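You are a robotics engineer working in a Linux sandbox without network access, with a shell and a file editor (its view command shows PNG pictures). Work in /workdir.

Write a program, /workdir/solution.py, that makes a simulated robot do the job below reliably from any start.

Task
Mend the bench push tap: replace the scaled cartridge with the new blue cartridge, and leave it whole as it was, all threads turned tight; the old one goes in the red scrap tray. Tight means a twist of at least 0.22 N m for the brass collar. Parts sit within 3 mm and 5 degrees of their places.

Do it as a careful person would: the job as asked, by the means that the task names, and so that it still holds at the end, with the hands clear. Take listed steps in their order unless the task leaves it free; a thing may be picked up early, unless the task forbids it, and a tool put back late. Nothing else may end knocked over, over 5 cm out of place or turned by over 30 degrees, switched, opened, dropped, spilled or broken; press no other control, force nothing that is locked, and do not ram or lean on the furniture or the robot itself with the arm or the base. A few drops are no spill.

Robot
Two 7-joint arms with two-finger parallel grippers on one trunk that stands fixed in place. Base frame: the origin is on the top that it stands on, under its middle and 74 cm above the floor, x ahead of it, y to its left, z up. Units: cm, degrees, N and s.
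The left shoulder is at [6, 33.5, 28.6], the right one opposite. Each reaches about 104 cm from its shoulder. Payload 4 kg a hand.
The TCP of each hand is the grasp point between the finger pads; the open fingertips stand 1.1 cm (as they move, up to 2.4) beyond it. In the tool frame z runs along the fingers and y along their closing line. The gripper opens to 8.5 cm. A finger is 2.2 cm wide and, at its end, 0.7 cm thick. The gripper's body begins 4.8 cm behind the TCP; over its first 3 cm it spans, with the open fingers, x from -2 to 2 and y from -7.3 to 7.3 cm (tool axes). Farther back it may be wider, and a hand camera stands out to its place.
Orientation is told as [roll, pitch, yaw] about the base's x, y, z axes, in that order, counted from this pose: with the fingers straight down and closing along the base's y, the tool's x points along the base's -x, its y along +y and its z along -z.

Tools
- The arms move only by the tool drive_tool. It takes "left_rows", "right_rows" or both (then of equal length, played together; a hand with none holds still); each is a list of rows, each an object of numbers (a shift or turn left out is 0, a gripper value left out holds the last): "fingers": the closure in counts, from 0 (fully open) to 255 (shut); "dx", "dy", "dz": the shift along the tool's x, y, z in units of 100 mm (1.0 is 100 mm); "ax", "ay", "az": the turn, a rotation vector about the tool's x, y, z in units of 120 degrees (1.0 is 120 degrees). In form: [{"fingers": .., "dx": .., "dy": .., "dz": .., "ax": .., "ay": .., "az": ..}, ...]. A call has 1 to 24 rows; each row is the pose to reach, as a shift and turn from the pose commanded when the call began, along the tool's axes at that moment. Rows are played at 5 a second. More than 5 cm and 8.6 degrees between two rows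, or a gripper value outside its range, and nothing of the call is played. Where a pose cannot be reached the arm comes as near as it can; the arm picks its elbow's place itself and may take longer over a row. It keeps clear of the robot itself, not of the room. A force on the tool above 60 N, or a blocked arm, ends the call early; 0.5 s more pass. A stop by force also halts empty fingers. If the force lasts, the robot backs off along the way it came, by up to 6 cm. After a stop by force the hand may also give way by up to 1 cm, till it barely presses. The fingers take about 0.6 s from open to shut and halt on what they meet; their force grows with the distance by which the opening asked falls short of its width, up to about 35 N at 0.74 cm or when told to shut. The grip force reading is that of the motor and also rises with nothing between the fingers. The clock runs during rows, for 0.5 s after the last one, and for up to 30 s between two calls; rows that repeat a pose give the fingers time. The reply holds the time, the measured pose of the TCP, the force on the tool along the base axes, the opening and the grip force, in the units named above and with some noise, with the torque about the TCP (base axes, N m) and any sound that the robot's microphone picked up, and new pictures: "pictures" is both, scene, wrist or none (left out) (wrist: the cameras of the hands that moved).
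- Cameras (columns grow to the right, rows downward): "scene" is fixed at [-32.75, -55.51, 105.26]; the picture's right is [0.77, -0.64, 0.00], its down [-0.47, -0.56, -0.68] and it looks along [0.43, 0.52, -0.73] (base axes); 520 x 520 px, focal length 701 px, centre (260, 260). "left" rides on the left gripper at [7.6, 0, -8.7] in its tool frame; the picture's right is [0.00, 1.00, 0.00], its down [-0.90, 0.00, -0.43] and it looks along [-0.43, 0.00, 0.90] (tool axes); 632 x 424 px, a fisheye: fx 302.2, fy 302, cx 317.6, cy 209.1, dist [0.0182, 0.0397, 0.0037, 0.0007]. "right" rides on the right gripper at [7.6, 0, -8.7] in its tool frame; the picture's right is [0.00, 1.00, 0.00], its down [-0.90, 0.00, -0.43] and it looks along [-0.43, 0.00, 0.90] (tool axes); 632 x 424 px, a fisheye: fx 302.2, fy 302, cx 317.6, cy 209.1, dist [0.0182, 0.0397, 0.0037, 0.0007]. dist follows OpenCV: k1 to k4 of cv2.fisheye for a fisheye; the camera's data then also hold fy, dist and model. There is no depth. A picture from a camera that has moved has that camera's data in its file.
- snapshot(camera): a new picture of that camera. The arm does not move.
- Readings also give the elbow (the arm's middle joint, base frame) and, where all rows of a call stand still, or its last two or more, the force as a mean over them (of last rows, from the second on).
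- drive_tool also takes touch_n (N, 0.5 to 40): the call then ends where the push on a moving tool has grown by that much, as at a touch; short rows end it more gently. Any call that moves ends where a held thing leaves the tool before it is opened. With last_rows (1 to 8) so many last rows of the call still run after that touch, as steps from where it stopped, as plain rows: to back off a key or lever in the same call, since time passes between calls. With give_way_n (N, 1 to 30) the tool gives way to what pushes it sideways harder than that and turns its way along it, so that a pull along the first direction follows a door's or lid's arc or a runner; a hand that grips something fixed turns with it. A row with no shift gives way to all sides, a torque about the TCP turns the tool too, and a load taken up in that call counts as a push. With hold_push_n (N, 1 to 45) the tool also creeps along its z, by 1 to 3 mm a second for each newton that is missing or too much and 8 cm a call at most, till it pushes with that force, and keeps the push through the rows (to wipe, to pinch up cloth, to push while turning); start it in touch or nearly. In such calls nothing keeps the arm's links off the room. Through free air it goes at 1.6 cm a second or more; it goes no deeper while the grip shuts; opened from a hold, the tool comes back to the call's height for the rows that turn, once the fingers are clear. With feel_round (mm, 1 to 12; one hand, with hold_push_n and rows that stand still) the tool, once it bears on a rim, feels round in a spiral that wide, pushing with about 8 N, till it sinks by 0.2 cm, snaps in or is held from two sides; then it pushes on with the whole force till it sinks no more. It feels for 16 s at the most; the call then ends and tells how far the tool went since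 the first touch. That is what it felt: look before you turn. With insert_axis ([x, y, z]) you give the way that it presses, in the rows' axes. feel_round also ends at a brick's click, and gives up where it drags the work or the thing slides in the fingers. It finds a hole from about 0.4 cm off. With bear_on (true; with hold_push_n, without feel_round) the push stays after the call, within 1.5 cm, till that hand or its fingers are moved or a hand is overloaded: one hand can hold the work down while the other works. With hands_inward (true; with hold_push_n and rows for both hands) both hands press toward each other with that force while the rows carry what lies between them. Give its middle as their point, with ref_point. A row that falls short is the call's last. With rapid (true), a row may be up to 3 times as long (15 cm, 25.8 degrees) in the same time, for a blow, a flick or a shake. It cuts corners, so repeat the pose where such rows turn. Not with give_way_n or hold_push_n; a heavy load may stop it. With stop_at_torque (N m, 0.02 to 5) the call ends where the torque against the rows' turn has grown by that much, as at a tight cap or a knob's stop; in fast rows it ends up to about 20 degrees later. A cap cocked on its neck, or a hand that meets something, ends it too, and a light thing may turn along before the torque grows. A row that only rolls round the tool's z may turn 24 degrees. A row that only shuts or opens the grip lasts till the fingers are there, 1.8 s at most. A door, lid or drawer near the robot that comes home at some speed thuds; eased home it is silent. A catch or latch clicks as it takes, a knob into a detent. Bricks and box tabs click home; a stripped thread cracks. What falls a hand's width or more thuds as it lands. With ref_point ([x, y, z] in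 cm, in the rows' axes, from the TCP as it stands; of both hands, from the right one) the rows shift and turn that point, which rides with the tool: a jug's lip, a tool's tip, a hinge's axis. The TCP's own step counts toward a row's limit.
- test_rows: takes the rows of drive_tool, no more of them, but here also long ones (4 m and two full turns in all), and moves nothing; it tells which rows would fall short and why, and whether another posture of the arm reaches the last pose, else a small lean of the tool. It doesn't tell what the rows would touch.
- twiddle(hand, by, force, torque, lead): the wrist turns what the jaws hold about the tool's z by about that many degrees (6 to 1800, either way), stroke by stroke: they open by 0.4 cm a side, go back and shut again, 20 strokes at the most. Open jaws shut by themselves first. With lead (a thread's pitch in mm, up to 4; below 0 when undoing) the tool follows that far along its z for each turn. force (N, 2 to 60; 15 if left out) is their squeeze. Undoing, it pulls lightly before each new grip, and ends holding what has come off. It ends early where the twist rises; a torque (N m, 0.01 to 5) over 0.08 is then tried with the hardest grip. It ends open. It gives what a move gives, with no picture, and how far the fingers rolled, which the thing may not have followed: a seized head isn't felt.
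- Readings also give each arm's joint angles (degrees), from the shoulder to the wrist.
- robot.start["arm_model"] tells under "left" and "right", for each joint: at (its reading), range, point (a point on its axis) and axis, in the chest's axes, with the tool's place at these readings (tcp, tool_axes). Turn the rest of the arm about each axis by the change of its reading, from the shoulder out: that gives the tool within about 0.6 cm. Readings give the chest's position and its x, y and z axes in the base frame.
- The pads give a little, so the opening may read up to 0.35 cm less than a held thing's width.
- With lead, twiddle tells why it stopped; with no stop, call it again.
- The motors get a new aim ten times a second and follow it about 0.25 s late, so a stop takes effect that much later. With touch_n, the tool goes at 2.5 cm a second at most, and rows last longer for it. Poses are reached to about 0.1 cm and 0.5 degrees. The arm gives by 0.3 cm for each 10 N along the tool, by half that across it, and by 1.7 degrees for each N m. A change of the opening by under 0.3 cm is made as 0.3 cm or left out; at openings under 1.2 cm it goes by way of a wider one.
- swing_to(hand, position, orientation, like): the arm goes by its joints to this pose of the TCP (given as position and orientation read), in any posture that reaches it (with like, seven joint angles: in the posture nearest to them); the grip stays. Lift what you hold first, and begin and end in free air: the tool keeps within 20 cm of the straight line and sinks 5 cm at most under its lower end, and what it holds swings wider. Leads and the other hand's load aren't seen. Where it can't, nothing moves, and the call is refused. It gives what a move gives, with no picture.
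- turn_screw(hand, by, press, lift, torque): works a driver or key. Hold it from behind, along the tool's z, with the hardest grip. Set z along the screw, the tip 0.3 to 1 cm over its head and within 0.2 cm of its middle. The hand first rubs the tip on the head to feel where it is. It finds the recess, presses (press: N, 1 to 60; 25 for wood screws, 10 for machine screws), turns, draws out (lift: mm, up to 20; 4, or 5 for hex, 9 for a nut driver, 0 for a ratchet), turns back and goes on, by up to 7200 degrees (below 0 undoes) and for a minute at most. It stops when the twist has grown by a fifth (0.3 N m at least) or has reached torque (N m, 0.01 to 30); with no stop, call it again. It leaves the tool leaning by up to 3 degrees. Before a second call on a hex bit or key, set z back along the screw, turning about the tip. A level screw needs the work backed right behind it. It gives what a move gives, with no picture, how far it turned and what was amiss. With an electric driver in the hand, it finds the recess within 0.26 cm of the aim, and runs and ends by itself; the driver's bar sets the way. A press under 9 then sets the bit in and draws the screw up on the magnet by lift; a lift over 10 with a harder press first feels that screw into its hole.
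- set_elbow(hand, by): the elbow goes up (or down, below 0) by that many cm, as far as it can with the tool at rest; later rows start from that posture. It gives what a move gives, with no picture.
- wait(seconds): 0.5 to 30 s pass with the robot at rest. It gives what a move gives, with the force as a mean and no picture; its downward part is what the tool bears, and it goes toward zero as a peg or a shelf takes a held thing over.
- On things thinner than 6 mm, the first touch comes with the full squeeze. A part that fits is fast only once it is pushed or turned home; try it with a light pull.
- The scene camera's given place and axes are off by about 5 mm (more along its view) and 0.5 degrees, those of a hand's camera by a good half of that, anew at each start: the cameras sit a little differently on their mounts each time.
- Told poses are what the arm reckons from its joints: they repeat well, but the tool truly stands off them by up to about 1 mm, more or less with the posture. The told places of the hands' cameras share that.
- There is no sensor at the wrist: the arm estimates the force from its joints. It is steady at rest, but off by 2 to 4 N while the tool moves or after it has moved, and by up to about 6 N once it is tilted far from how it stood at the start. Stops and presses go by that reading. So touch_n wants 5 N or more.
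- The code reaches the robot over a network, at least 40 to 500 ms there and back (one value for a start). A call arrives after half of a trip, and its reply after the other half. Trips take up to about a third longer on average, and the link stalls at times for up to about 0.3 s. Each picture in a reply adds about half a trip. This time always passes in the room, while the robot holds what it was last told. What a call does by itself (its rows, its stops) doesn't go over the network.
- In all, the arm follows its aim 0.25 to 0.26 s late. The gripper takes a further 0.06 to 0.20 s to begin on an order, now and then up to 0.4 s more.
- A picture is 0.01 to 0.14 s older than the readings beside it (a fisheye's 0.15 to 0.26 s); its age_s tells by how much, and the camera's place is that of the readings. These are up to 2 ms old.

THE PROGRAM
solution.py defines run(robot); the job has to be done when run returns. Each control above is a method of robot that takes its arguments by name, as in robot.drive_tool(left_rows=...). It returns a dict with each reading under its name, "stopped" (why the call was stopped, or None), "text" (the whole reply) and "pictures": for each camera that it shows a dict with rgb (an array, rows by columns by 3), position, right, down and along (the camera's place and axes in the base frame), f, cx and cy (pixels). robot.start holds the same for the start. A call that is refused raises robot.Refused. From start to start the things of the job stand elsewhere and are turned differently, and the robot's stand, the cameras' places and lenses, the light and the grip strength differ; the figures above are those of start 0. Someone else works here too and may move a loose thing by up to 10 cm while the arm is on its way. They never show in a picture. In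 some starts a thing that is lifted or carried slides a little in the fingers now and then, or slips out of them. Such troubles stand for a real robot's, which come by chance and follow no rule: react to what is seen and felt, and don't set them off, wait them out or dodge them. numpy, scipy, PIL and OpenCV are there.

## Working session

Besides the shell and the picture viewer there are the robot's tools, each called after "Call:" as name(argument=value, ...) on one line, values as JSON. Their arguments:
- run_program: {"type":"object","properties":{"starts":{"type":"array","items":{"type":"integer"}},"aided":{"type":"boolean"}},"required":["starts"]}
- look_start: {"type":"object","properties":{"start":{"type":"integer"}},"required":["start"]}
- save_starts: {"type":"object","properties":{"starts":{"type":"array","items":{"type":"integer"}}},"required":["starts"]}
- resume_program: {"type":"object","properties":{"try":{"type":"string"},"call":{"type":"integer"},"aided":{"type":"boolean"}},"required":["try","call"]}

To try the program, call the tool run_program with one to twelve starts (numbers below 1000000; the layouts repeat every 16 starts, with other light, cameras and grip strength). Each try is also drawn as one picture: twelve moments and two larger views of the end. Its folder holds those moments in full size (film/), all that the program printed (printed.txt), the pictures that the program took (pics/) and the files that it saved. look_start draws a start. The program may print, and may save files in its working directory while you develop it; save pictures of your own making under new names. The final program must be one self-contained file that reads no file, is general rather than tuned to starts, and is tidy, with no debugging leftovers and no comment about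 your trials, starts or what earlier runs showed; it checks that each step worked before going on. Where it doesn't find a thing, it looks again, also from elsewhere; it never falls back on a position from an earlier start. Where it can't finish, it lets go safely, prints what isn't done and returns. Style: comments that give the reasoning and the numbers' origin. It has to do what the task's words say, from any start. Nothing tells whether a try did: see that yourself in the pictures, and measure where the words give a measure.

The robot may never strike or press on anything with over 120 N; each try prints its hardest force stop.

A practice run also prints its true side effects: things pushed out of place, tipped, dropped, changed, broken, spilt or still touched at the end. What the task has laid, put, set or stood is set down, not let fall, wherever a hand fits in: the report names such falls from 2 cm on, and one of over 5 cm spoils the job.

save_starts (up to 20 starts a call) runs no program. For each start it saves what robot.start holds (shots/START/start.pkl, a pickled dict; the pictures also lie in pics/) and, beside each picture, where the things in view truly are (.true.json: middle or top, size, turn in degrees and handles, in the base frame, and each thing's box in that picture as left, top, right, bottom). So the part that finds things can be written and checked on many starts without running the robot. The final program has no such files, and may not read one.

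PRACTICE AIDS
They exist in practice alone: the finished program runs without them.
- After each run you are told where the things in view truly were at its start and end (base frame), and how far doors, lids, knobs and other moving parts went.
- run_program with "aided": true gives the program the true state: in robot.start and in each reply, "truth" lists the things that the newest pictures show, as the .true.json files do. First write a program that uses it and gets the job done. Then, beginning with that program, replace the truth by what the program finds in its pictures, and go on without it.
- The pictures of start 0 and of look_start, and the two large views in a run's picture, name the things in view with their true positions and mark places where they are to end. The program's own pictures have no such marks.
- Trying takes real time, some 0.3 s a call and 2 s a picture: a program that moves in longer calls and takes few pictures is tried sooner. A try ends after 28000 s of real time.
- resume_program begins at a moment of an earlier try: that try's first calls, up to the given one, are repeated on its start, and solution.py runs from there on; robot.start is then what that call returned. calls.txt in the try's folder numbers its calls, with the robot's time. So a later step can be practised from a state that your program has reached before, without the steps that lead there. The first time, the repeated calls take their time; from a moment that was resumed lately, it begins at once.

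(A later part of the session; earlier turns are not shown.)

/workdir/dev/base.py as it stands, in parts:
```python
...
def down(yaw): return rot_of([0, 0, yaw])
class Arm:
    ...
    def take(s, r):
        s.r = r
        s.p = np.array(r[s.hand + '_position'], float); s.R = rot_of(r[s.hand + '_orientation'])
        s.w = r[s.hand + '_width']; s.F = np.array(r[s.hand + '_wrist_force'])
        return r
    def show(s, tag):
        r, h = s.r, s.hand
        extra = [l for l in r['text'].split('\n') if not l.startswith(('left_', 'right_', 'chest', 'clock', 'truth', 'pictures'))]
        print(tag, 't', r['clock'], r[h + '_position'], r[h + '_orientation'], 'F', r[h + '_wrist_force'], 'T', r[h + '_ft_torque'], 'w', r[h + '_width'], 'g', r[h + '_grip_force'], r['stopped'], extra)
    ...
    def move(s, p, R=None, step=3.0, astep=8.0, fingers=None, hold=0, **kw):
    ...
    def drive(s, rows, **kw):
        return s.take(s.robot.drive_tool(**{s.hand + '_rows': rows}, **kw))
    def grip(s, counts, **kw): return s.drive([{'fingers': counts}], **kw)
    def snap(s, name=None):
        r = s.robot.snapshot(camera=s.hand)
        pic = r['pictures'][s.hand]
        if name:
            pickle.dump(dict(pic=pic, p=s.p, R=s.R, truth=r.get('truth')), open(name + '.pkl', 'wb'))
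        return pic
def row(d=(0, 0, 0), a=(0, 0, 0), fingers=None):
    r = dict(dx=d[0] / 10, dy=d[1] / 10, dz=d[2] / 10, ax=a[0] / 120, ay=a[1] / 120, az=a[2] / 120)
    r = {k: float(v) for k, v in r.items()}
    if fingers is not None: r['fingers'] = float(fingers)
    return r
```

```bash
cd /workdir; ls runs/003_start0 runs/003_start0/pics; cat runs/003_start0/printed.txt | head -30; cat runs/003_start0/calls.txt
```

```text
runs/003_start0:
c1.pkl
c2.pkl
c3.pkl
c4.pkl
calls.txt
film
film.png
leaf.pkl
leaf2.pkl
over.pkl
over2.pkl
pics
printed.txt
solution.py

runs/003_start0/pics:
000_left.json
000_left.png
000_right.json
000_right.png
000_scene.json
000_scene.png
002_right.json
002_right.png
004_right.json
004_right.png
007_right.json
007_right.png
009_right.json
009_right.png
014_right.json
014_right.png
016_right.json
016_right.png
018_right.json
018_right.png
020_right.json
020_right.png
leaf t 2.0 [29.99, -3.03, 34.01] [0.0, -20.2, -0.1] F [-1.3, -0.1, 0.6] T [0.04, -0.33, -0.08] w 8.51 g 0.2 None ["right joints allow a turn about the tool's z of: [280.0, -110.0]"]
leaf t 3.8 [21.93, -2.96, 23.99] [0.2, -19.9, 0.1] F [-0.1, -0.4, 1.6] T [-0.08, -0.04, 0.02] w 8.51 g 0.1 None ["right joints allow a turn about the tool's z of: [260.0, -140.0]"]
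over t 5.1 [19.05, -1.04, 23.98] [0.0, 0.1, 0.0] F [-0.2, -0.1, 0.4] T [-0.13, -0.23, -0.2] w 8.51 g 0.1 None ["right joints allow a turn about the tool's z of: [290.0, -140.0]"]
clock: 5.1
left_position: [42.21, 18.17, 33.22]
left_orientation: [0.0, 0.0, 0.0]
left_wrist_force: [0.0, 0.0, 0.0]
left_ft_torque: [-0.02, 0.02, 0.01]
left_width: 8.51
left_grip_force: 0.0
left_joint angles: [-5.3, 14.2, -35.4, 88.3, 8.3, 80.1, 149.3]
left_elbow: [15.9, 34.6, 69.49]
right_position: [19.05, -1.04, 23.98]
right_orientation: [0.0, 0.1, 0.0]
right_wrist_force: [-0.2, -0.1, 0.4]
right_ft_torque: [-0.13, -0.23, -0.2]
right_width: 8.51
right_grip_force: 0.1
right_joint angles: [25.3, 16.1, -52.4, 108.0, 14.2, 62.8, 96.8]
right_elbow: [16.41, -28.92, 69.2]
right joints allow a turn about the tool's z of: [290.0, -140.0]
chest position: [-0.01, 0.0, 28.59]
chest axes: [[1.0, 0.0, 0.0], [0.0, 1.0, 0.0], [0.0, 0.0, 1.0]]
over t 6.5 [19.01, -0.99, 17.47] [-0.2, 0.1, 0.0] F [-0.8, 1.1, 1.1] T [-0.47, -0.2, 0.03] w 8.51 g 0.0 None ["right joints allow a turn about the tool's z of: [340.0, -140.0]"]
cart t 12.1 [13.8, -15.93, 11.65] [-0.3, 0.1, 0.0] F [-1.5, 0.1, 2.8] T [-0.15, -0.33, -0.14] w 8.51 g 0.0 None ['right hand out of reach, approached as far as the arm can: row 5 (row 5: joint 4 at its end (1 is at the shoulder); short by 1.7 cm and 0.0 degrees)', "right joints allow a turn about the tool's z of: [270.0, -160.0]"]
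cart t 13.1 [13.88, -15.87, 11.58] [-0.3, 0.1, -0.1] F [-0.8, 0.2, 3.6] T [-0.13, -0.23, -0.13] w 8.51 g 0.2 None ['right hand out of reach, approached as far as the arm can: row 1 (row 1: joint 4 at its end (1 is at the shoulder); short by 2.5 cm and 0.0 degrees)', "right joints allow a turn about the tool's z of: [270.0, -160.0]"]
cart t 14.9 [13.93, -15.71, 11.08] [-0.5, 0.0, 3.6] F [-1.6, -0.1, 2.1] T [-0.2, -0.51, -0.19] w 8.51 g 0.0 None ['right hand out of reach, approached as far as the arm can: row 1 (row 1: joint 4 at its end (1 is at the shoulder); short by 0.8 cm and 4.0 degrees)', "right joints allow a turn about the tool's z of: [270.0, -150.0]"]
cart t 16.1 [13.95, -15.51, 10.52] [-0.7, 0.5, 11.5] F [-0.8, 0.6, 2.9] T [-0.18, -0.2, -0.09] w 8.51 g 0.1 None ['right hand out of reach, approached as far as the arm can: row 2 (row 2: joint 4 at its end (1 is at the shoulder); short by 0.8 cm and 8.0 degrees)', "right joints allow a turn about the tool's z of: [270.0, -140.0]"]
clock: 16.1
left_position: [42.21, 18.17, 33.21]
1 2.0 s drive_tool
2 2.1 s snapshot
3 3.8 s drive_tool
4 3.9 s snapshot
5 5.1 s drive_tool
6 5.2 s snapshot
7 6.5 s drive_tool
8 6.7 s snapshot
9 7.9 s drive_tool
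10 9.8 s drive_tool
11 12.1 s drive_tool
12 12.2 s snapshot
13 13.1 s drive_tool
14 13.2 s snapshot
15 14.9 s drive_tool
16 15.0 s snapshot
17 16.1 s drive_tool
18 16.2 s snapshot
19 18.9 s drive_tool
```

View /workdir/runs/003_start0/film.png

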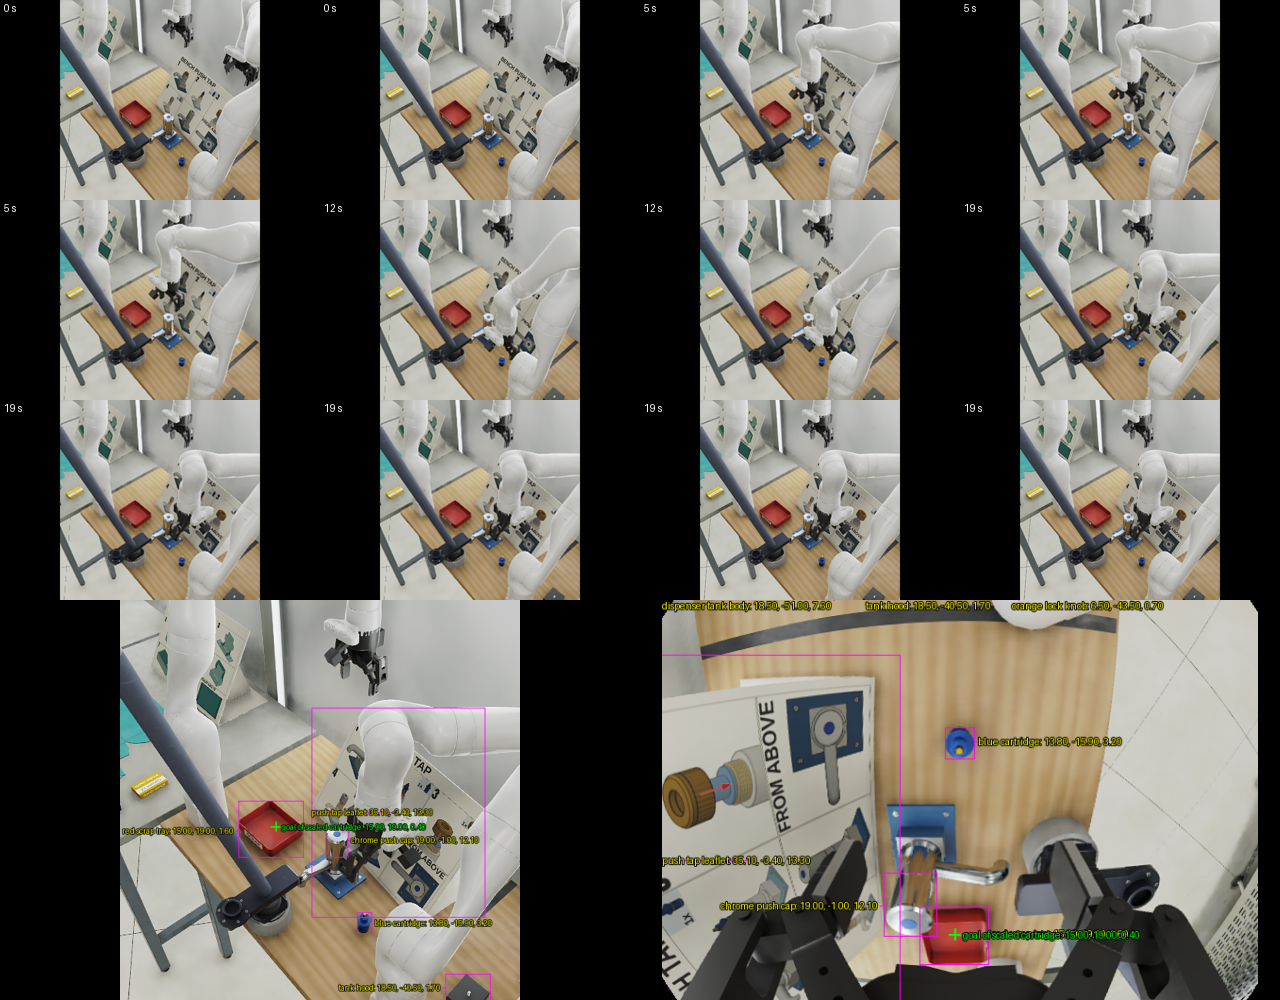

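```bash
cd /workdir; cat > dev/mont.py <<'EOF'
import sys, glob
from PIL import Image, ImageDraw
def mont(files, out, cols=2, rot=0, scale=1.0, crop=None):
    ims=[]
    for f in files:
        im=Image.open(f).convert('RGB')
        if crop: im=im.crop(crop)
        if rot: im=im.rotate(rot,expand=True)
        if scale!=1: im=im.resize((int(im.width*scale),int(im.height*scale)),Image.LANCZOS)
        ImageDraw.Draw(im).text((2,2),'/'.join(f.split('/')[-3::2]),fill=(255,0,255))
        ims.append(im)
    w=max(i.width for i in ims);h=max(i.height for i in ims)
    M=Image.new('RGB',(w*cols,h*((len(ims)+cols-1)//cols)))
    for k,i in enumerate(ims): M.paste(i,((k%cols)*w,(k//cols)*h))
    M.save(out)
if __name__=='__main__':
    import argparse
    p=argparse.ArgumentParser();p.add_argument('files',nargs='+');p.add_argument('-c',type=int,default=2);p.add_argument('-r',type=int,default=0);p.add_argument('-s',type=float,default=1);p.add_argument('-k',default=None);p.add_argument('-o',default='pics/m.png')
    a=p.parse_args()
    mont(a.files,a.o,a.c,a.r,a.s,tuple(map(int,a.k.split(','))) if a.k else None)
EOF
python3 dev/mont.py runs/003_start0/pics/0{02,04,07,09,14,20}_right.png -r 180 -s 1.4
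```

```text
(no output)
```

View /workdir/pics/m.png

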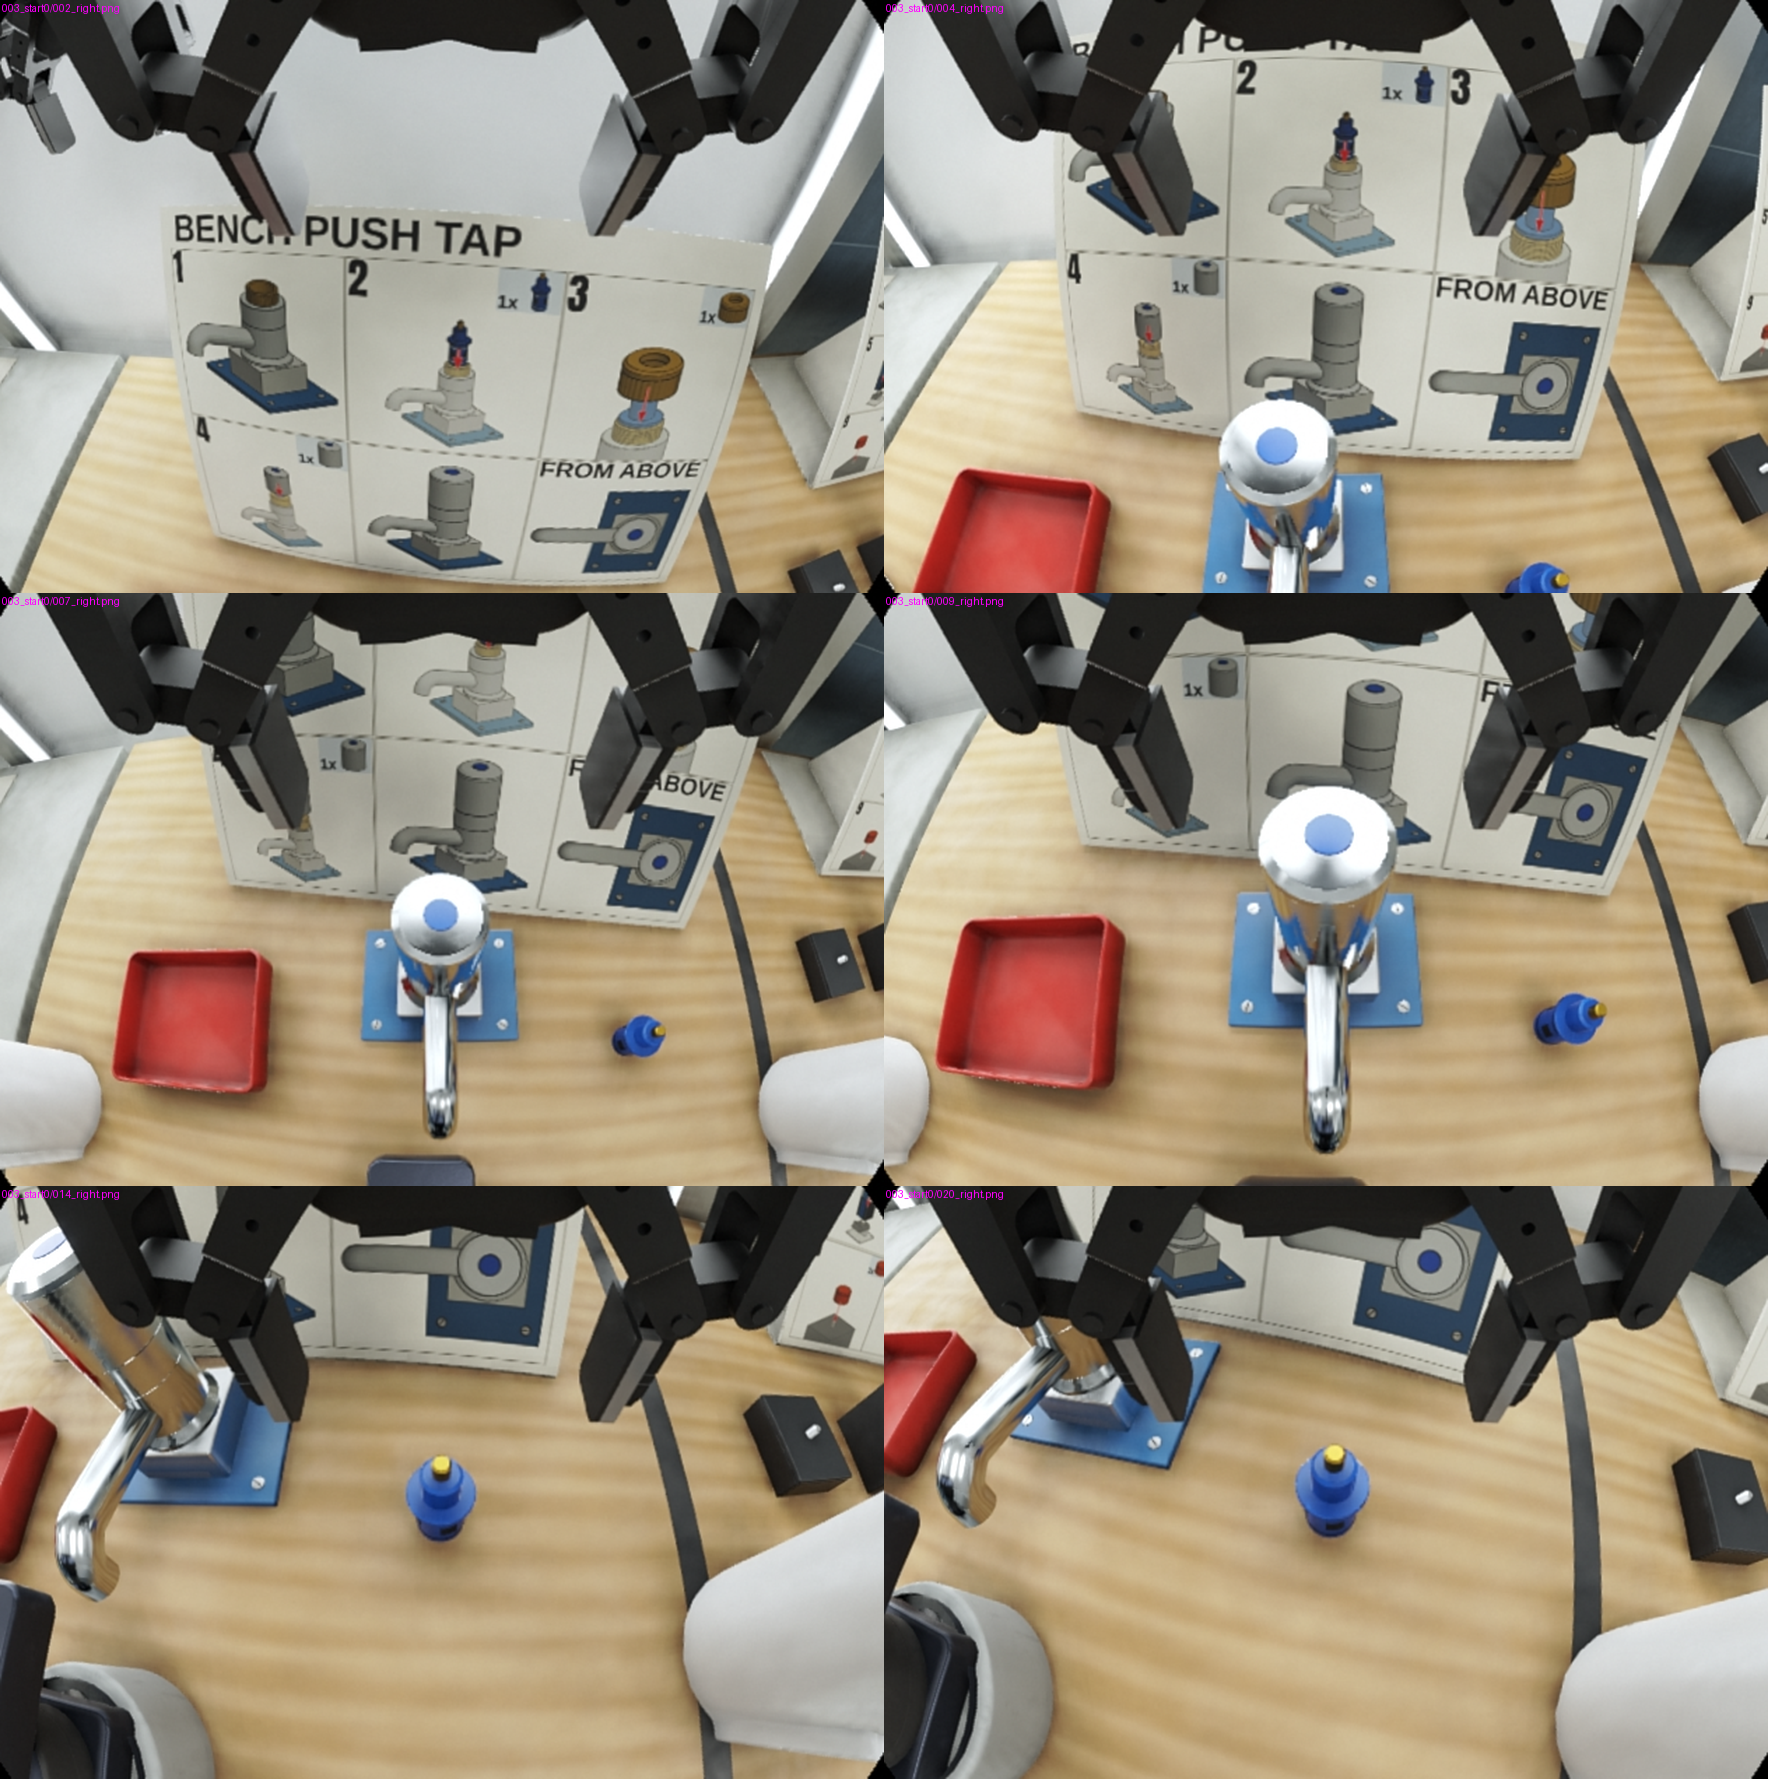

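```bash
cd /workdir; cat > dev/e2.py <<'EOF'
def run(robot):
    a = Arm(robot, 'right')
    a.move([19, -1, 24], down(0)); a.show('over')
    a.move([19, -1, 13.0], down(0)); a.show('at'); a.snap('s0')
    a.grip(255); a.show('grip'); a.snap('s1')
    a.take(robot.wait(seconds=0.5)); a.show('wait')
    for k in range(8):
        a.drive([row([0,0,-0.15])]*2); a.show('pull')
    a.move([19, -1, 20], down(0), step=1); a.show('up'); a.snap('s2')
    print(a.r['truth'])
    a.move([19, -12, 20], down(0)); a.show('side'); a.snap('s3')
    b = Arm(robot, 'left')
    print(robot.test_rows(right_rows=[row([0,0,16.5])]))
    a.move([22, -12, 20], down(0)); a.show('side')
    a.move([22, -12, 6], down(0)); a.show('side')
    a.move([22, -12, 2.5], down(0), step=0.5, touch_n=6); a.show('touch')
    a.grip(0); a.show('open'); a.snap('s4')
    a.move([22, -12, 22], down(0)); a.snap('s5')
    a.move([19, -1, 22], down(0)); a.snap('s6')
    a.move([19, -1, 15], down(0)); a.snap('s7'); print(a.r['truth'])
    a.move([19, -1, 11], down(0)); a.snap('s8')
EOF
cat dev/base.py dev/e2.py > solution.py
```

```text
(no output)
```

Call:
run_program(starts=[0], aided=true)

```text
start 0: the program ran to its end; ended at 32 s after 32 calls; force stops 0; side effects: none; picture: runs/004_start0/film.png
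truly, at the start (base frame, cm): blue cartridge middle [13.8, -15.9, 3.2], turned -1.0 degrees; chrome push cap middle [19.0, -1.0, 12.1], turned -90.0 degrees; scrap top [15.0, 19.0, 0.4], turned -87.0 degrees; push tap leaflet middle [35.1, -3.4, 13.3], turned -96.0 degrees; red scrap tray middle [15.0, 19.0, 1.6], turned -87.0 degrees
truly, at the end (base frame, cm): blue cartridge middle [13.8, -15.9, 3.2], turned -1.0 degrees; brass collar middle [19.0, -1.0, 10.7], turned -90.0 degrees; chrome push cap middle [22.0, -12.0, 2.6], turned -96.0 degrees; scaled cartridge middle [19.0, -1.0, 10.6], turned -90.0 degrees; scrap top [15.0, 19.0, 0.4], turned -87.0 degrees; push tap leaflet middle [35.1, -3.4, 13.3], turned -96.0 degrees; red scrap tray middle [15.0, 19.0, 1.6], turned -87.0 degrees; tank hood middle [18.5, -40.5, 1.7], turned -86.0 degrees
.5]}, {'name': 'tank hood', 'centre': [18.5, -40.5, 1.7], 'size': [5.6, 6.6, 3.4], 'yaw': -86.0, 'tilt': 0, 'foot_top_z': [0.0, 3.4]}, {'name': 'red scrap tray', 'centre': [15.0, 19.0, 1.6], 'size': [13.0, 11.0, 3.2], 'yaw': -87.0, 'tilt': 0, 'foot_top_z': [0.0, 3.2]}, {'name': 'dispenser tank body', 'centre': [18.5, -51.0, 7.6], 'size': [5.6, 6.6, 15.2], 'yaw': -90.0, 'tilt': 0, 'foot_top_z': [0.0, 15.2]}], 'pictures': {}}
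side t 20.5 [22.04, -11.96, 19.98] [0.1, 0.1, 0.0] F [-0.6, 1.4, 0.8] T [-0.36, -0.2, 0.01] w 4.77 g 33.4 None ["right joints allow a turn about the tool's z of: [300.0, -140.0]"]
side t 22.1 [21.93, -12.09, 6.08] [-0.3, 0.0, 0.0] F [-0.9, -0.3, 2.1] T [-0.13, -0.29, -0.27] w 4.77 g 32.9 None ["right joints allow a turn about the tool's z of: [360.0, -130.0]"]
touch t 24.3 [21.99, -12.04, 3.48] [0.0, -0.2, 0.0] F [-0.4, 0.8, 4.0] T [-0.16, -0.17, -0.21] w 4.77 g 33.5 stopped in row 8 (right hand): the force on the tool changed by as much as was asked; the commanded pose now lies on the row's line, as far along as the tool got ["right joints allow a turn about the tool's z of: [360.0, -130.0]", "stopped in row 8 (right hand): the force on the tool changed by as much as was asked; the commanded pose now lies on the row's line, as far along as the tool got"]
open t 25.5 [22.02, -12.0, 3.47] [0.0, -0.2, 0.0] F [-0.8, 0.9, 2.0] T [-0.22, -0.31, -0.27] w 8.51 g 0.0 None ["right joints allow a turn about the tool's z of: [360.0, -130.0]"]
[{'name': 'blue cartridge', 'centre': [13.8, -15.9, 3.2], 'size': [3.1, 3.1, 6.3], 'yaw': -1.0, 'tilt': 0, 'foot_top_z': [0.0, 6.3]}, {'name': 'brass collar', 'centre': [19.0, -1.0, 10.7], 'size': [4.1, 4.1, 2.1], 'yaw': -90.0, 'tilt': 0, 'foot_top_z': [9.6, 11.7]}, {'name': 'chrome push cap', 'centre': [22.0, -12.0, 2.6], 'size': [4.8, 4.8, 5.1], 'yaw': -96.0, 'tilt': 0, 'foot_top_z': [0.0, 5.1]}, {'name': 'scaled cartridge', 'centre': [19.0, -1.0, 10.6], 'size': [3.1, 3.1, 6.3], 'yaw': -90.0, 'tilt': 0, 'foot_top_z': [7.4, 13.7]}, {'name': 'scrap', 'top': [15.0, 19.0, 0.4], 'size': [12.4, 10.4], 'yaw': -87.0}, {'name': 'push tap leaflet', 'centre': [35.1, -3.4, 13.3], 'size': [42.0, 19.3, 26.5], 'yaw': -96.0, 'tilt': 0, 'foot_top_z': [0.0, 26.5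]}, {'name': 'red scrap tray', 'centre': [15.0, 19.0, 1.6], 'size': [13.0, 11.0, 3.2], 'yaw': -87.0, 'tilt': 0, 'foot_top_z': [0.0, 3.2]}, {'name': 'tank hood', 'centre': [18.5, -40.5, 1.7], 'size': [5.6, 6.6, 3.4], 'yaw': -86.0, 'tilt': 0, 'foot_top_z': [0.0, 3.4]}]
```

```bash
cd /workdir; cut -c1-260 runs/004_start0/printed.txt | sed 's/\["right joints.*//' | head -16; python3 dev/mont.py $(ls runs/004_start0/pics/*_right.png | tail -n +2) -r 180 -c 3 -s 1.0
```

```text
over t 2.6 [18.98, -1.01, 23.95] [-0.1, -0.1, 0.1] F [-1.6, 1.3, 2.2] T [-0.24, -0.36, 0.16] w 8.51 g 0.1 None 
at t 4.0 [18.98, -0.98, 13.0] [0.0, 0.0, 0.0] F [-1.4, 0.0, 2.4] T [-0.16, -0.34, -0.06] w 8.51 g 0.1 None 
grip t 6.2 [18.98, -0.99, 13.05] [0.1, 0.0, 0.1] F [-1.4, 0.0, 2.4] T [-0.17, -0.37, -0.05] w 4.81 g 34.1 None 
wait t 7.5 [18.98, -0.99, 13.05] [0.1, 0.0, 0.1] F [-1.6, 0.1, 2.4] T [-0.19, -0.38, -0.05] w 4.81 g 34.2 None []
pull t 8.5 [18.98, -0.99, 13.05] [0.1, 0.0, 0.1] F [-1.4, 0.6, -0.8] T [-0.18, -0.37, -0.07] w 4.81 g 34.0 None 
pull t 9.5 [18.99, -0.99, 13.35] [0.1, 0.0, 0.0] F [0.6, 1.0, 1.6] T [-0.33, -0.06, -0.22] w 4.81 g 34.4 None 
pull t 10.6 [18.99, -0.99, 13.41] [0.1, 0.0, 0.1] F [0.3, 1.0, 1.5] T [-0.33, -0.15, -0.25] w 4.81 g 34.1 None 
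pull t 11.6 [19.02, -0.98, 13.63] [0.1, 0.0, 0.1] F [0.2, 0.1, 2.5] T [-0.18, -0.16, -0.26] w 4.81 g 34.9 None 
pull t 12.6 [18.99, -0.99, 13.8] [0.1, 0.0, 0.1] F [0.3, 1.0, 3.0] T [-0.32, -0.13, -0.26] w 4.81 g 34.3 None 
pull t 13.7 [19.01, -0.99, 13.9] [0.1, 0.0, 0.1] F [-0.2, 0.5, 3.1] T [-0.23, -0.17, -0.21] w 4.81 g 33.7 None 
pull t 14.7 [19.0, -0.98, 14.08] [0.1, 0.0, 0.1] F [-1.0, 1.4, 2.1] T [-0.48, -0.33, -0.27] w 4.81 g 33.8 None 
pull t 15.7 [18.99, -0.99, 14.25] [0.1, 0.0, 0.0] F [-1.7, 0.8, 1.6] T [-0.38, -0.44, -0.31] w 4.81 g 33.7 None 
up t 17.6 [19.04, -0.97, 19.96] [0.1, 0.0, 0.0] F [-0.6, 0.8, 1.7] T [-0.25, -0.1, -0.16] w 4.81 g 34.1 None 
[{'name': 'blue cartridge', 'centre': [13.8, -15.9, 3.2], 'size': [3.1, 3.1, 6.3], 'yaw': -1.0, 'tilt': 0, 'foot_top_z': [0.0, 6.3]}, {'name': 'chrome push cap', 'centre': [19.0, -1.0, 19.0], 'size': [4.8, 4.8, 5.1], 'yaw': -90.0, 'tilt': 0, 'foot_top_z': [16.
side t 19.1 [18.95, -12.06, 20.0] [0.1, 0.0, 0.0] F [-0.9, 0.2, 2.7] T [-0.31, -0.21, -0.33] w 4.77 g 33.4 None 
{'stopped': None, 'text': 'every row is in reach', 'every row is in reach': '', 'truth': [{'name': 'blue cartridge', 'centre': [13.8, -15.9, 3.2], 'size': [3.1, 3.1, 6.3], 'yaw': -1.0, 'tilt': 0, 'foot_top_z': [0.0, 6.3]}, {'name': 'brass collar', 'centre': [1
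```

View /workdir/pics/m.png

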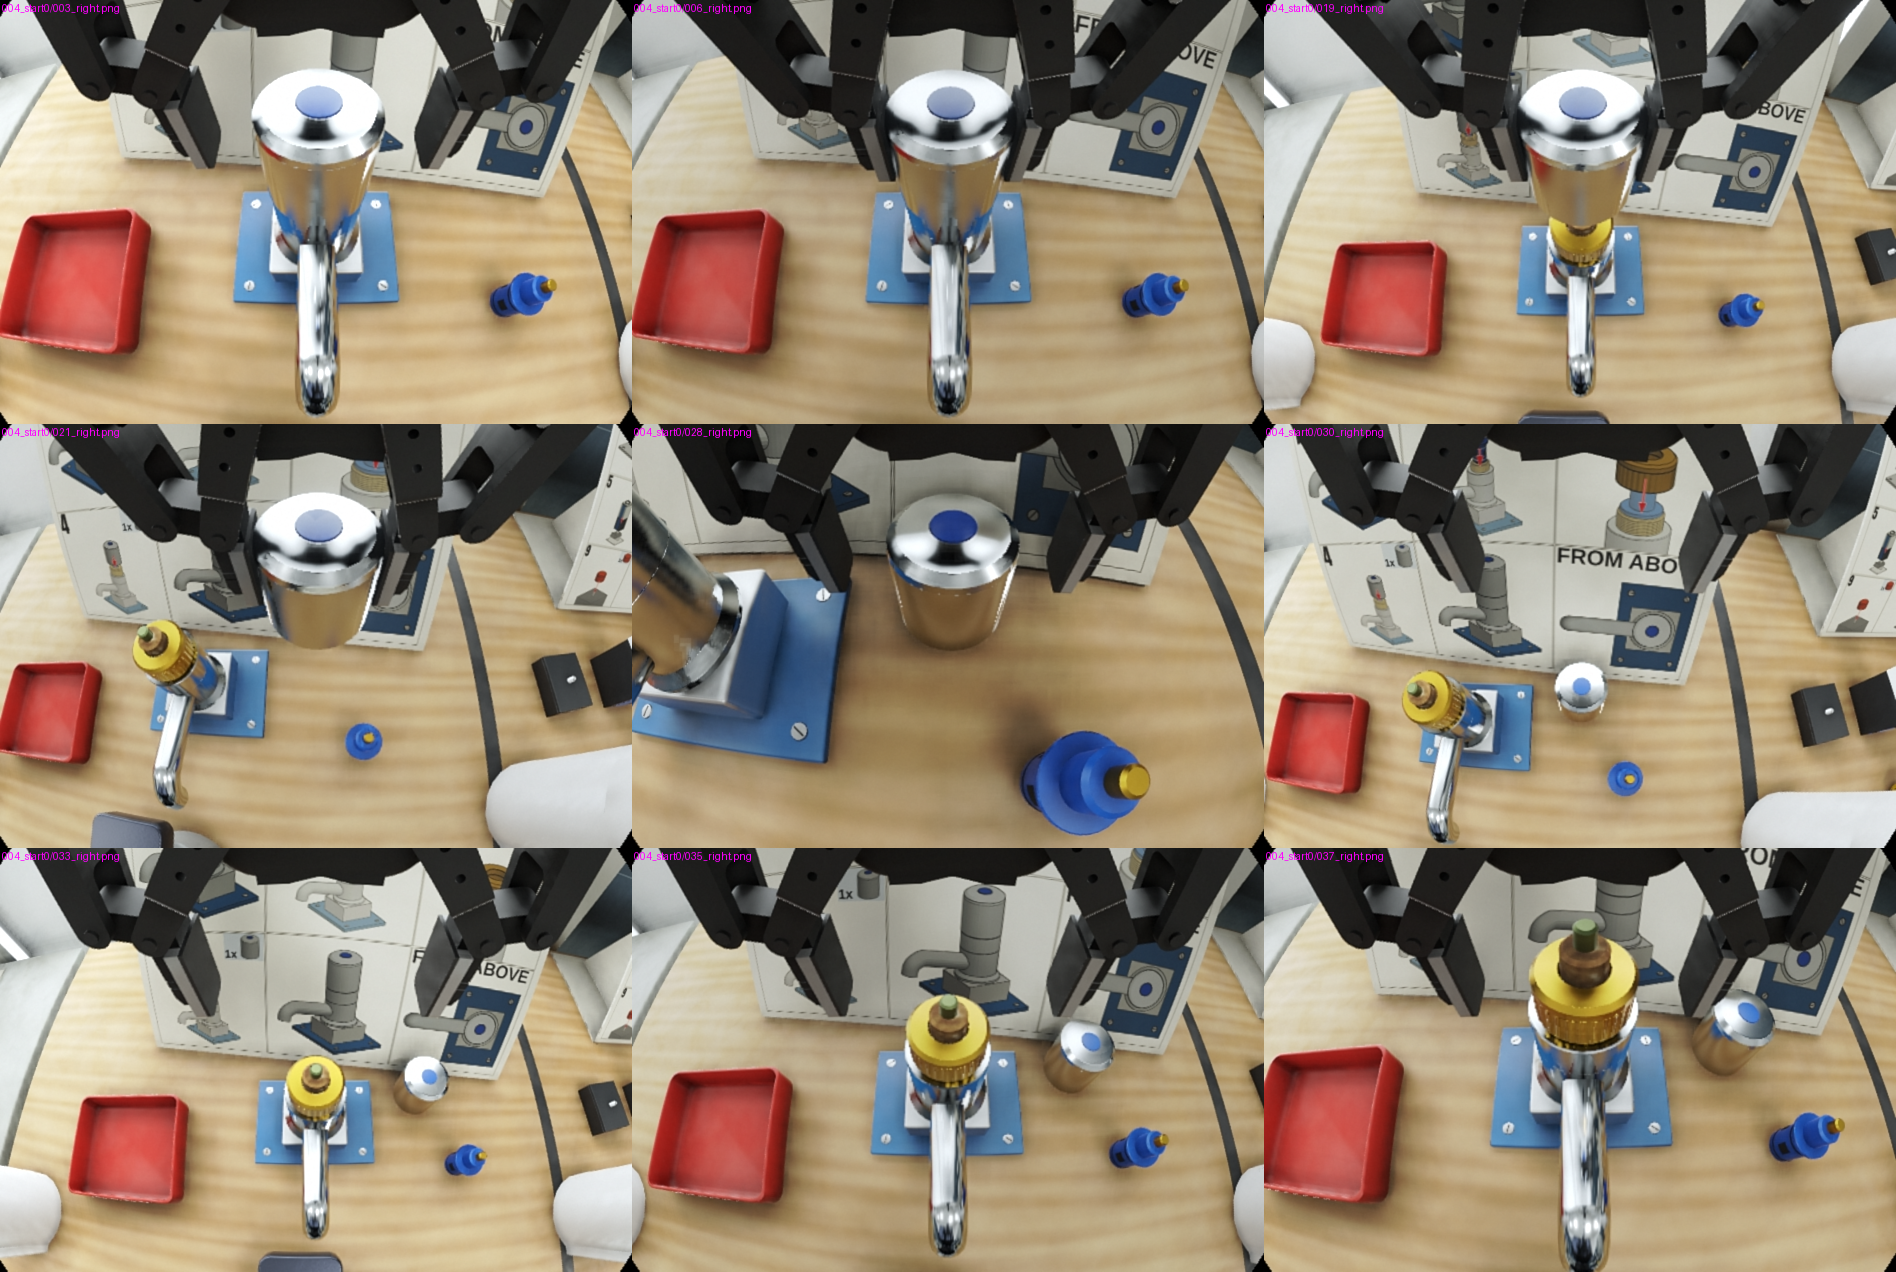

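```bash
cd /workdir; python3 - <<'EOF'
s=open('dev/base.py').read()
s=s.replace("'truth', 'pictures'))]","'truth', 'pictures', 'right joints', 'left joints', 'stopped'))]")
s+='''
def truth(r, names=('brass collar','scaled cartridge','blue cartridge','chrome push cap')):
    return {t['name'].split()[0]: (t['centre'], t['yaw'], t['tilt'], t['foot_top_z']) for t in r.get('truth', []) if t['name'] in names}
'''
open('dev/base.py','w').write(s)
EOF
cat > dev/e3.py <<'EOF'
def run(robot):
    a = Arm(robot, 'right')
    a.move([19, -1, 12.1], down(0)); a.show('at')
    a.grip(110); a.show('pre')
    for k in range(5):
        a.take(robot.twiddle(hand='right', by=-180, force=30, torque=1.0, lead=-2)); a.show('tw')
        r = robot.snapshot(camera='right'); print(truth(r, ('brass collar','scaled cartridge')))
        if a.w < 4.3: break
EOF
cat dev/base.py dev/e3.py > solution.py
```

```text
(no output)
```

Call:
resume_program(try="004_start0", call=32, aided=true)

```text
start 0: the program ran to its end; ended at 158 s after 12 calls; force stops 0; side effects: none; picture: runs/005_start0/film.png
truly, at the start (base frame, cm): blue cartridge middle [13.8, -15.9, 3.2], turned -1.0 degrees; chrome push cap middle [19.0, -1.0, 12.1], turned -90.0 degrees; scrap top [15.0, 19.0, 0.4], turned -87.0 degrees; push tap leaflet middle [35.1, -3.4, 13.3], turned -96.0 degrees; red scrap tray middle [15.0, 19.0, 1.6], turned -87.0 degrees
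truly, at the end (base frame, cm): blue cartridge middle [13.8, -15.9, 3.2], turned -1.0 degrees; brass collar middle [19.0, -1.0, 11.0], turned 90.0 degrees; chrome push cap middle [22.0, -12.0, 2.6], turned -96.0 degrees; scaled cartridge middle [19.0, -1.0, 10.6], turned -90.0 degrees; scrap top [15.0, 19.0, 0.4], turned -87.0 degrees; push tap leaflet middle [35.1, -3.4, 13.3], turned -96.0 degrees; red scrap tray middle [15.0, 19.0, 1.6], turned -87.0 degrees; tank hood middle [18.5, -40.5, 1.7], turned -86.0 degrees
at t 33.1 [19.01, -1.1, 12.11] [0.1, 0.0, -0.1] F [-0.8, -0.6, 1.4] T [-0.05, -0.18, -0.13] w 8.51 g 0.1 None []
pre t 34.4 [19.01, -1.09, 12.1] [0.1, 0.0, -0.1] F [-0.9, -0.6, 1.5] T [-0.05, -0.19, -0.14] w 4.85 g 0.0 None []
tw t 58.9 [18.99, -0.99, 12.22] [0.3, 0.0, -0.2] F [0.6, 0.5, 1.7] T [-0.18, -0.09, -0.06] w 6.07 g 0.0 None ['fingers rolled: -180.0', 'strokes: 3']
{'brass': ([19.0, -1.0, 10.7], 90.0, 0, [9.7, 11.8]), 'scaled': ([19.0, -1.0, 10.6], -90.0, 0, [7.4, 13.7])}
tw t 83.5 [19.04, -0.98, 12.28] [0.2, 0.0, -0.1] F [-0.3, 0.2, 3.0] T [-0.12, -0.14, -0.12] w 6.07 g 0.1 None ['fingers rolled: -180.0', 'strokes: 3']
{'brass': ([19.0, -1.0, 10.8], -90.0, 0, [9.8, 11.9]), 'scaled': ([19.0, -1.0, 10.6], -90.0, 0, [7.4, 13.7])}
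tw t 108.5 [19.03, -1.01, 12.35] [0.3, 0.0, -0.2] F [-2.0, -0.7, 2.3] T [-0.11, -0.46, -0.21] w 6.07 g 0.0 None ['fingers rolled: -180.0', 'strokes: 3']
{'brass': ([19.0, -1.0, 10.9], 90.0, 0, [9.8, 11.9]), 'scaled': ([19.0, -1.0, 10.6], -90.0, 0, [7.4, 13.7])}
tw t 133.2 [19.05, -1.02, 12.38] [0.5, 0.0, -0.1] F [0.8, -1.0, 1.2] T [0.04, 0.02, -0.21] w 6.07 g 0.0 None ['fingers rolled: -180.0', 'strokes: 3']
{'brass': ([19.0, -1.0, 11.0], -90.0, 0, [9.9, 12.0]), 'scaled': ([19.0, -1.0, 10.6], -90.0, 0, [7.4, 13.7])}
tw t 157.8 [18.98, -1.0, 12.46] [0.6, -0.1, -0.2] F [-1.0, -0.1, 0.3] T [-0.23, -0.3, -0.14] w 6.07 g 0.1 None ['fingers rolled: -180.0', 'strokes: 3']
{'brass': ([19.0, -1.0, 11.0], 90.0, 0, [10.0, 12.1]), 'scaled': ([19.0, -1.0, 10.6], -90.0, 0, [7.4, 13.7])}
```

```bash
cd /workdir; cat > dev/e4.py <<'EOF'
def run(robot):
    a = Arm(robot, 'right')
    for k in range(8):
        a.take(robot.twiddle(hand='right', by=-180, force=30, torque=1.0, lead=-1.5)); a.show('tw')
        r = robot.snapshot(camera='right'); print(truth(r, ('brass collar','scaled cartridge')))
        if a.w < 4.3: break
    print(a.r['text'])
EOF
cat dev/base.py dev/e4.py > solution.py
```

```text
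(no output)
```

Call:
resume_program(try="005_start0", call=44, aided=true)

```text
start 0: the program ran to its end; ended at 399 s after 16 calls; force stops 0; side effects: none; picture: runs/006_start0/film.png
truly, at the start (base frame, cm): blue cartridge middle [13.8, -15.9, 3.2], turned -1.0 degrees; chrome push cap middle [19.0, -1.0, 12.1], turned -90.0 degrees; scrap top [15.0, 19.0, 0.4], turned -87.0 degrees; push tap leaflet middle [35.1, -3.4, 13.3], turned -96.0 degrees; red scrap tray middle [15.0, 19.0, 1.6], turned -87.0 degrees
truly, at the end (base frame, cm): blue cartridge middle [13.8, -15.9, 3.2], turned -1.0 degrees; brass collar middle [19.0, -1.0, 11.1], turned 93.0 degrees; chrome push cap middle [22.0, -12.0, 2.6], turned -96.0 degrees; scaled cartridge middle [19.0, -1.0, 10.6], turned -90.0 degrees; scrap top [15.0, 19.0, 0.4], turned -87.0 degrees; push tap leaflet middle [35.1, -3.4, 13.3], turned -96.0 degrees; red scrap tray middle [15.0, 19.0, 1.6], turned -87.0 degrees; tank hood middle [18.5, -40.5, 1.7], turned -86.0 degrees
, 12.76] [0.8, 0.4, -2.0] F [-0.8, -0.2, 1.5] T [-0.02, -0.09, -0.04] w 6.07 g 0.1 None ['fingers rolled: -180.0', 'strokes: 3']
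{'brass': ([19.0, -1.0, 11.1], 93.0, 0, [10.1, 12.2]), 'scaled': ([19.0, -1.0, 10.6], -90.0, 0, [7.4, 13.7])}
tw t 268.8 [18.99, -1.0, 12.99] [0.3, 1.0, -27.8] F [0.0, 1.1, 2.2] T [-0.22, -0.21, -0.12] w 6.07 g 0.0 it turns too hard, or the strokes slip, at about 0.87 N m ['fingers rolled: -139.0', 'strokes: 4']
{'brass': ([19.0, -1.0, 11.1], 92.0, 0, [10.1, 12.2]), 'scaled': ([19.0, -1.0, 10.6], -90.0, 0, [7.4, 13.7])}
tw t 302.1 [18.99, -1.01, 13.18] [0.2, 1.0, -29.2] F [-0.6, -1.5, 2.4] T [-0.01, -0.01, -0.14] w 6.07 g 0.1 it turns too hard, or the strokes slip, at about 0.79 N m ['fingers rolled: -150.0', 'strokes: 4']
{'brass': ([19.0, -1.0, 11.1], 93.0, 0, [10.1, 12.2]), 'scaled': ([19.0, -1.0, 10.6], -90.0, 0, [7.4, 13.7])}
tw t 336.0 [19.04, -1.02, 13.31] [0.0, 1.2, -29.8] F [-0.7, -1.1, 2.2] T [0.11, -0.36, 0.07] w 6.07 g 0.1 it turns too hard, or the strokes slip, at about 0.81 N m ['fingers rolled: -150.0', 'strokes: 4']
{'brass': ([19.0, -1.0, 11.1], 93.0, 0, [10.1, 12.2]), 'scaled': ([19.0, -1.0, 10.6], -90.0, 0, [7.4, 13.7])}
tw t 371.9 [18.99, -0.99, 13.54] [-0.1, 1.1, -31.6] F [-0.3, 0.4, 2.3] T [-0.09, -0.26, -0.07] w 6.07 g 0.0 None ['fingers rolled: -180.0', 'strokes: 4']
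{'brass': ([19.0, -1.0, 11.1], 93.0, 0, [10.1, 12.2]), 'scaled': ([19.0, -1.0, 10.6], -90.0, 0, [7.4, 13.7])}
tw t 398.4 [19.05, -1.02, 13.74] [-0.4, 1.0, -33.6] F [0.2, -1.9, 0.5] T [0.05, -0.06, -0.14] w 6.03 g 0.1 None ['fingers rolled: -180.0', 'strokes: 3']
{'brass': ([19.0, -1.0, 11.1], 93.0, 0, [10.1, 12.2]), 'scaled': ([19.0, -1.0, 10.6], -90.0, 0, [7.4, 13.7])}
clock: 398.4
left_position: [42.21, 18.17, 33.21]
left_orientation: [0.0, 0.0, 0.0]
left_wrist_force: [-0.1, 0.5, -1.1]
left_mean force: [-0.12, 0.5, -1.0]
left_ft_torque: [-0.12, -0.05, -0.01]
left_width: 8.51
left_grip_force: 0.2
left_joint angles: [-5.3, 14.2, -35.4, 88.3, 8.3, 80.1, 149.3]
left_elbow: [15.9, 34.6, 69.49]
right_position: [19.05, -1.02, 13.74]
right_orientation: [-0.4, 1.0, -33.6]
right_wrist_force: [0.2, -1.9, 0.5]
right_mean force: [0.2, -1.91, 0.59]
right_ft_torque: [0.05, -0.06, -0.14]
right_width: 6.03
right_grip_force: 0.1
right_joint angles: [31.0, 27.4, -48.1, 118.1, 26.8, 46.1, 51.4]
right_elbow: [22.6, -23.91, 66.22]
chest position: [-0.01, 0.0, 28.59]
chest axes: [[1.0, 0.0, 0.0], [0.0, 1.0, 0.0], [0.0, 0.0, 1.0]]
fingers rolled: -180.0
strokes: 3
```

```bash
cd /workdir; tail -n 20 runs/006*/calls.txt
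```

```text
41 133.2 s twiddle
42 133.4 s snapshot
43 157.8 s twiddle
44 157.9 s snapshot
45 182.8 s twiddle
46 182.9 s snapshot
47 208.9 s twiddle
48 209.0 s snapshot
49 235.5 s twiddle
50 235.6 s snapshot
51 268.8 s twiddle
52 268.9 s snapshot
53 302.1 s twiddle
54 302.2 s snapshot
55 336.0 s twiddle
56 336.1 s snapshot
57 371.9 s twiddle
58 372.0 s snapshot
59 398.4 s twiddle
60 398.5 s snapshot
```

```bash
cd /workdir; head -8 runs/006*/printed.txt; ls runs/006_start0/pics; python3 dev/mont.py $(ls runs/006_start0/pics/*_right.png | tail -n 8) -r 180 -c 4 -s 1.6 -k 170,100,470,400
```

```text
tw t 182.8 [18.97, -1.0, 12.51] [1.0, 0.0, -0.4] F [-0.8, -0.8, 1.6] T [-0.05, -0.28, -0.13] w 6.07 g 0.3 None ['fingers rolled: -180.0', 'strokes: 3']
{'brass': ([19.0, -1.0, 11.1], -90.0, 0, [10.1, 12.2]), 'scaled': ([19.0, -1.0, 10.6], -90.0, 0, [7.4, 13.7])}
tw t 208.9 [19.03, -1.03, 12.59] [1.2, 0.4, -0.3] F [-1.6, 0.2, 1.1] T [-0.07, -0.28, 0.12] w 6.07 g 0.0 None ['fingers rolled: -180.0', 'strokes: 3']
{'brass': ([19.0, -1.0, 11.1], 90.0, 0, [10.1, 12.2]), 'scaled': ([19.0, -1.0, 10.6], -90.0, 0, [7.4, 13.7])}
tw t 235.5 [18.98, -1.01, 12.76] [0.8, 0.4, -2.0] F [-0.8, -0.2, 1.5] T [-0.02, -0.09, -0.04] w 6.07 g 0.1 None ['fingers rolled: -180.0', 'strokes: 3']
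{'brass': ([19.0, -1.0, 11.1], 93.0, 0, [10.1, 12.2]), 'scaled': ([19.0, -1.0, 10.6], -90.0, 0, [7.4, 13.7])}
tw t 268.8 [18.99, -1.0, 12.99] [0.3, 1.0, -27.8] F [0.0, 1.1, 2.2] T [-0.22, -0.21, -0.12] w 6.07 g 0.0 it turns too hard, or the strokes slip, at about 0.87 N m ['fingers rolled: -139.0', 'strokes: 4']
{'brass': ([19.0, -1.0, 11.1], 92.0, 0, [10.1, 12.2]), 'scaled': ([19.0, -1.0, 10.6], -90.0, 0, [7.4, 13.7])}
057_right.json
057_right.png
060_right.json
060_right.png
063_right.json
063_right.png
066_right.json
066_right.png
069_right.json
069_right.png
072_right.json
072_right.png
075_right.json
075_right.png
078_right.json
078_right.png
081_right.json
081_right.png
```

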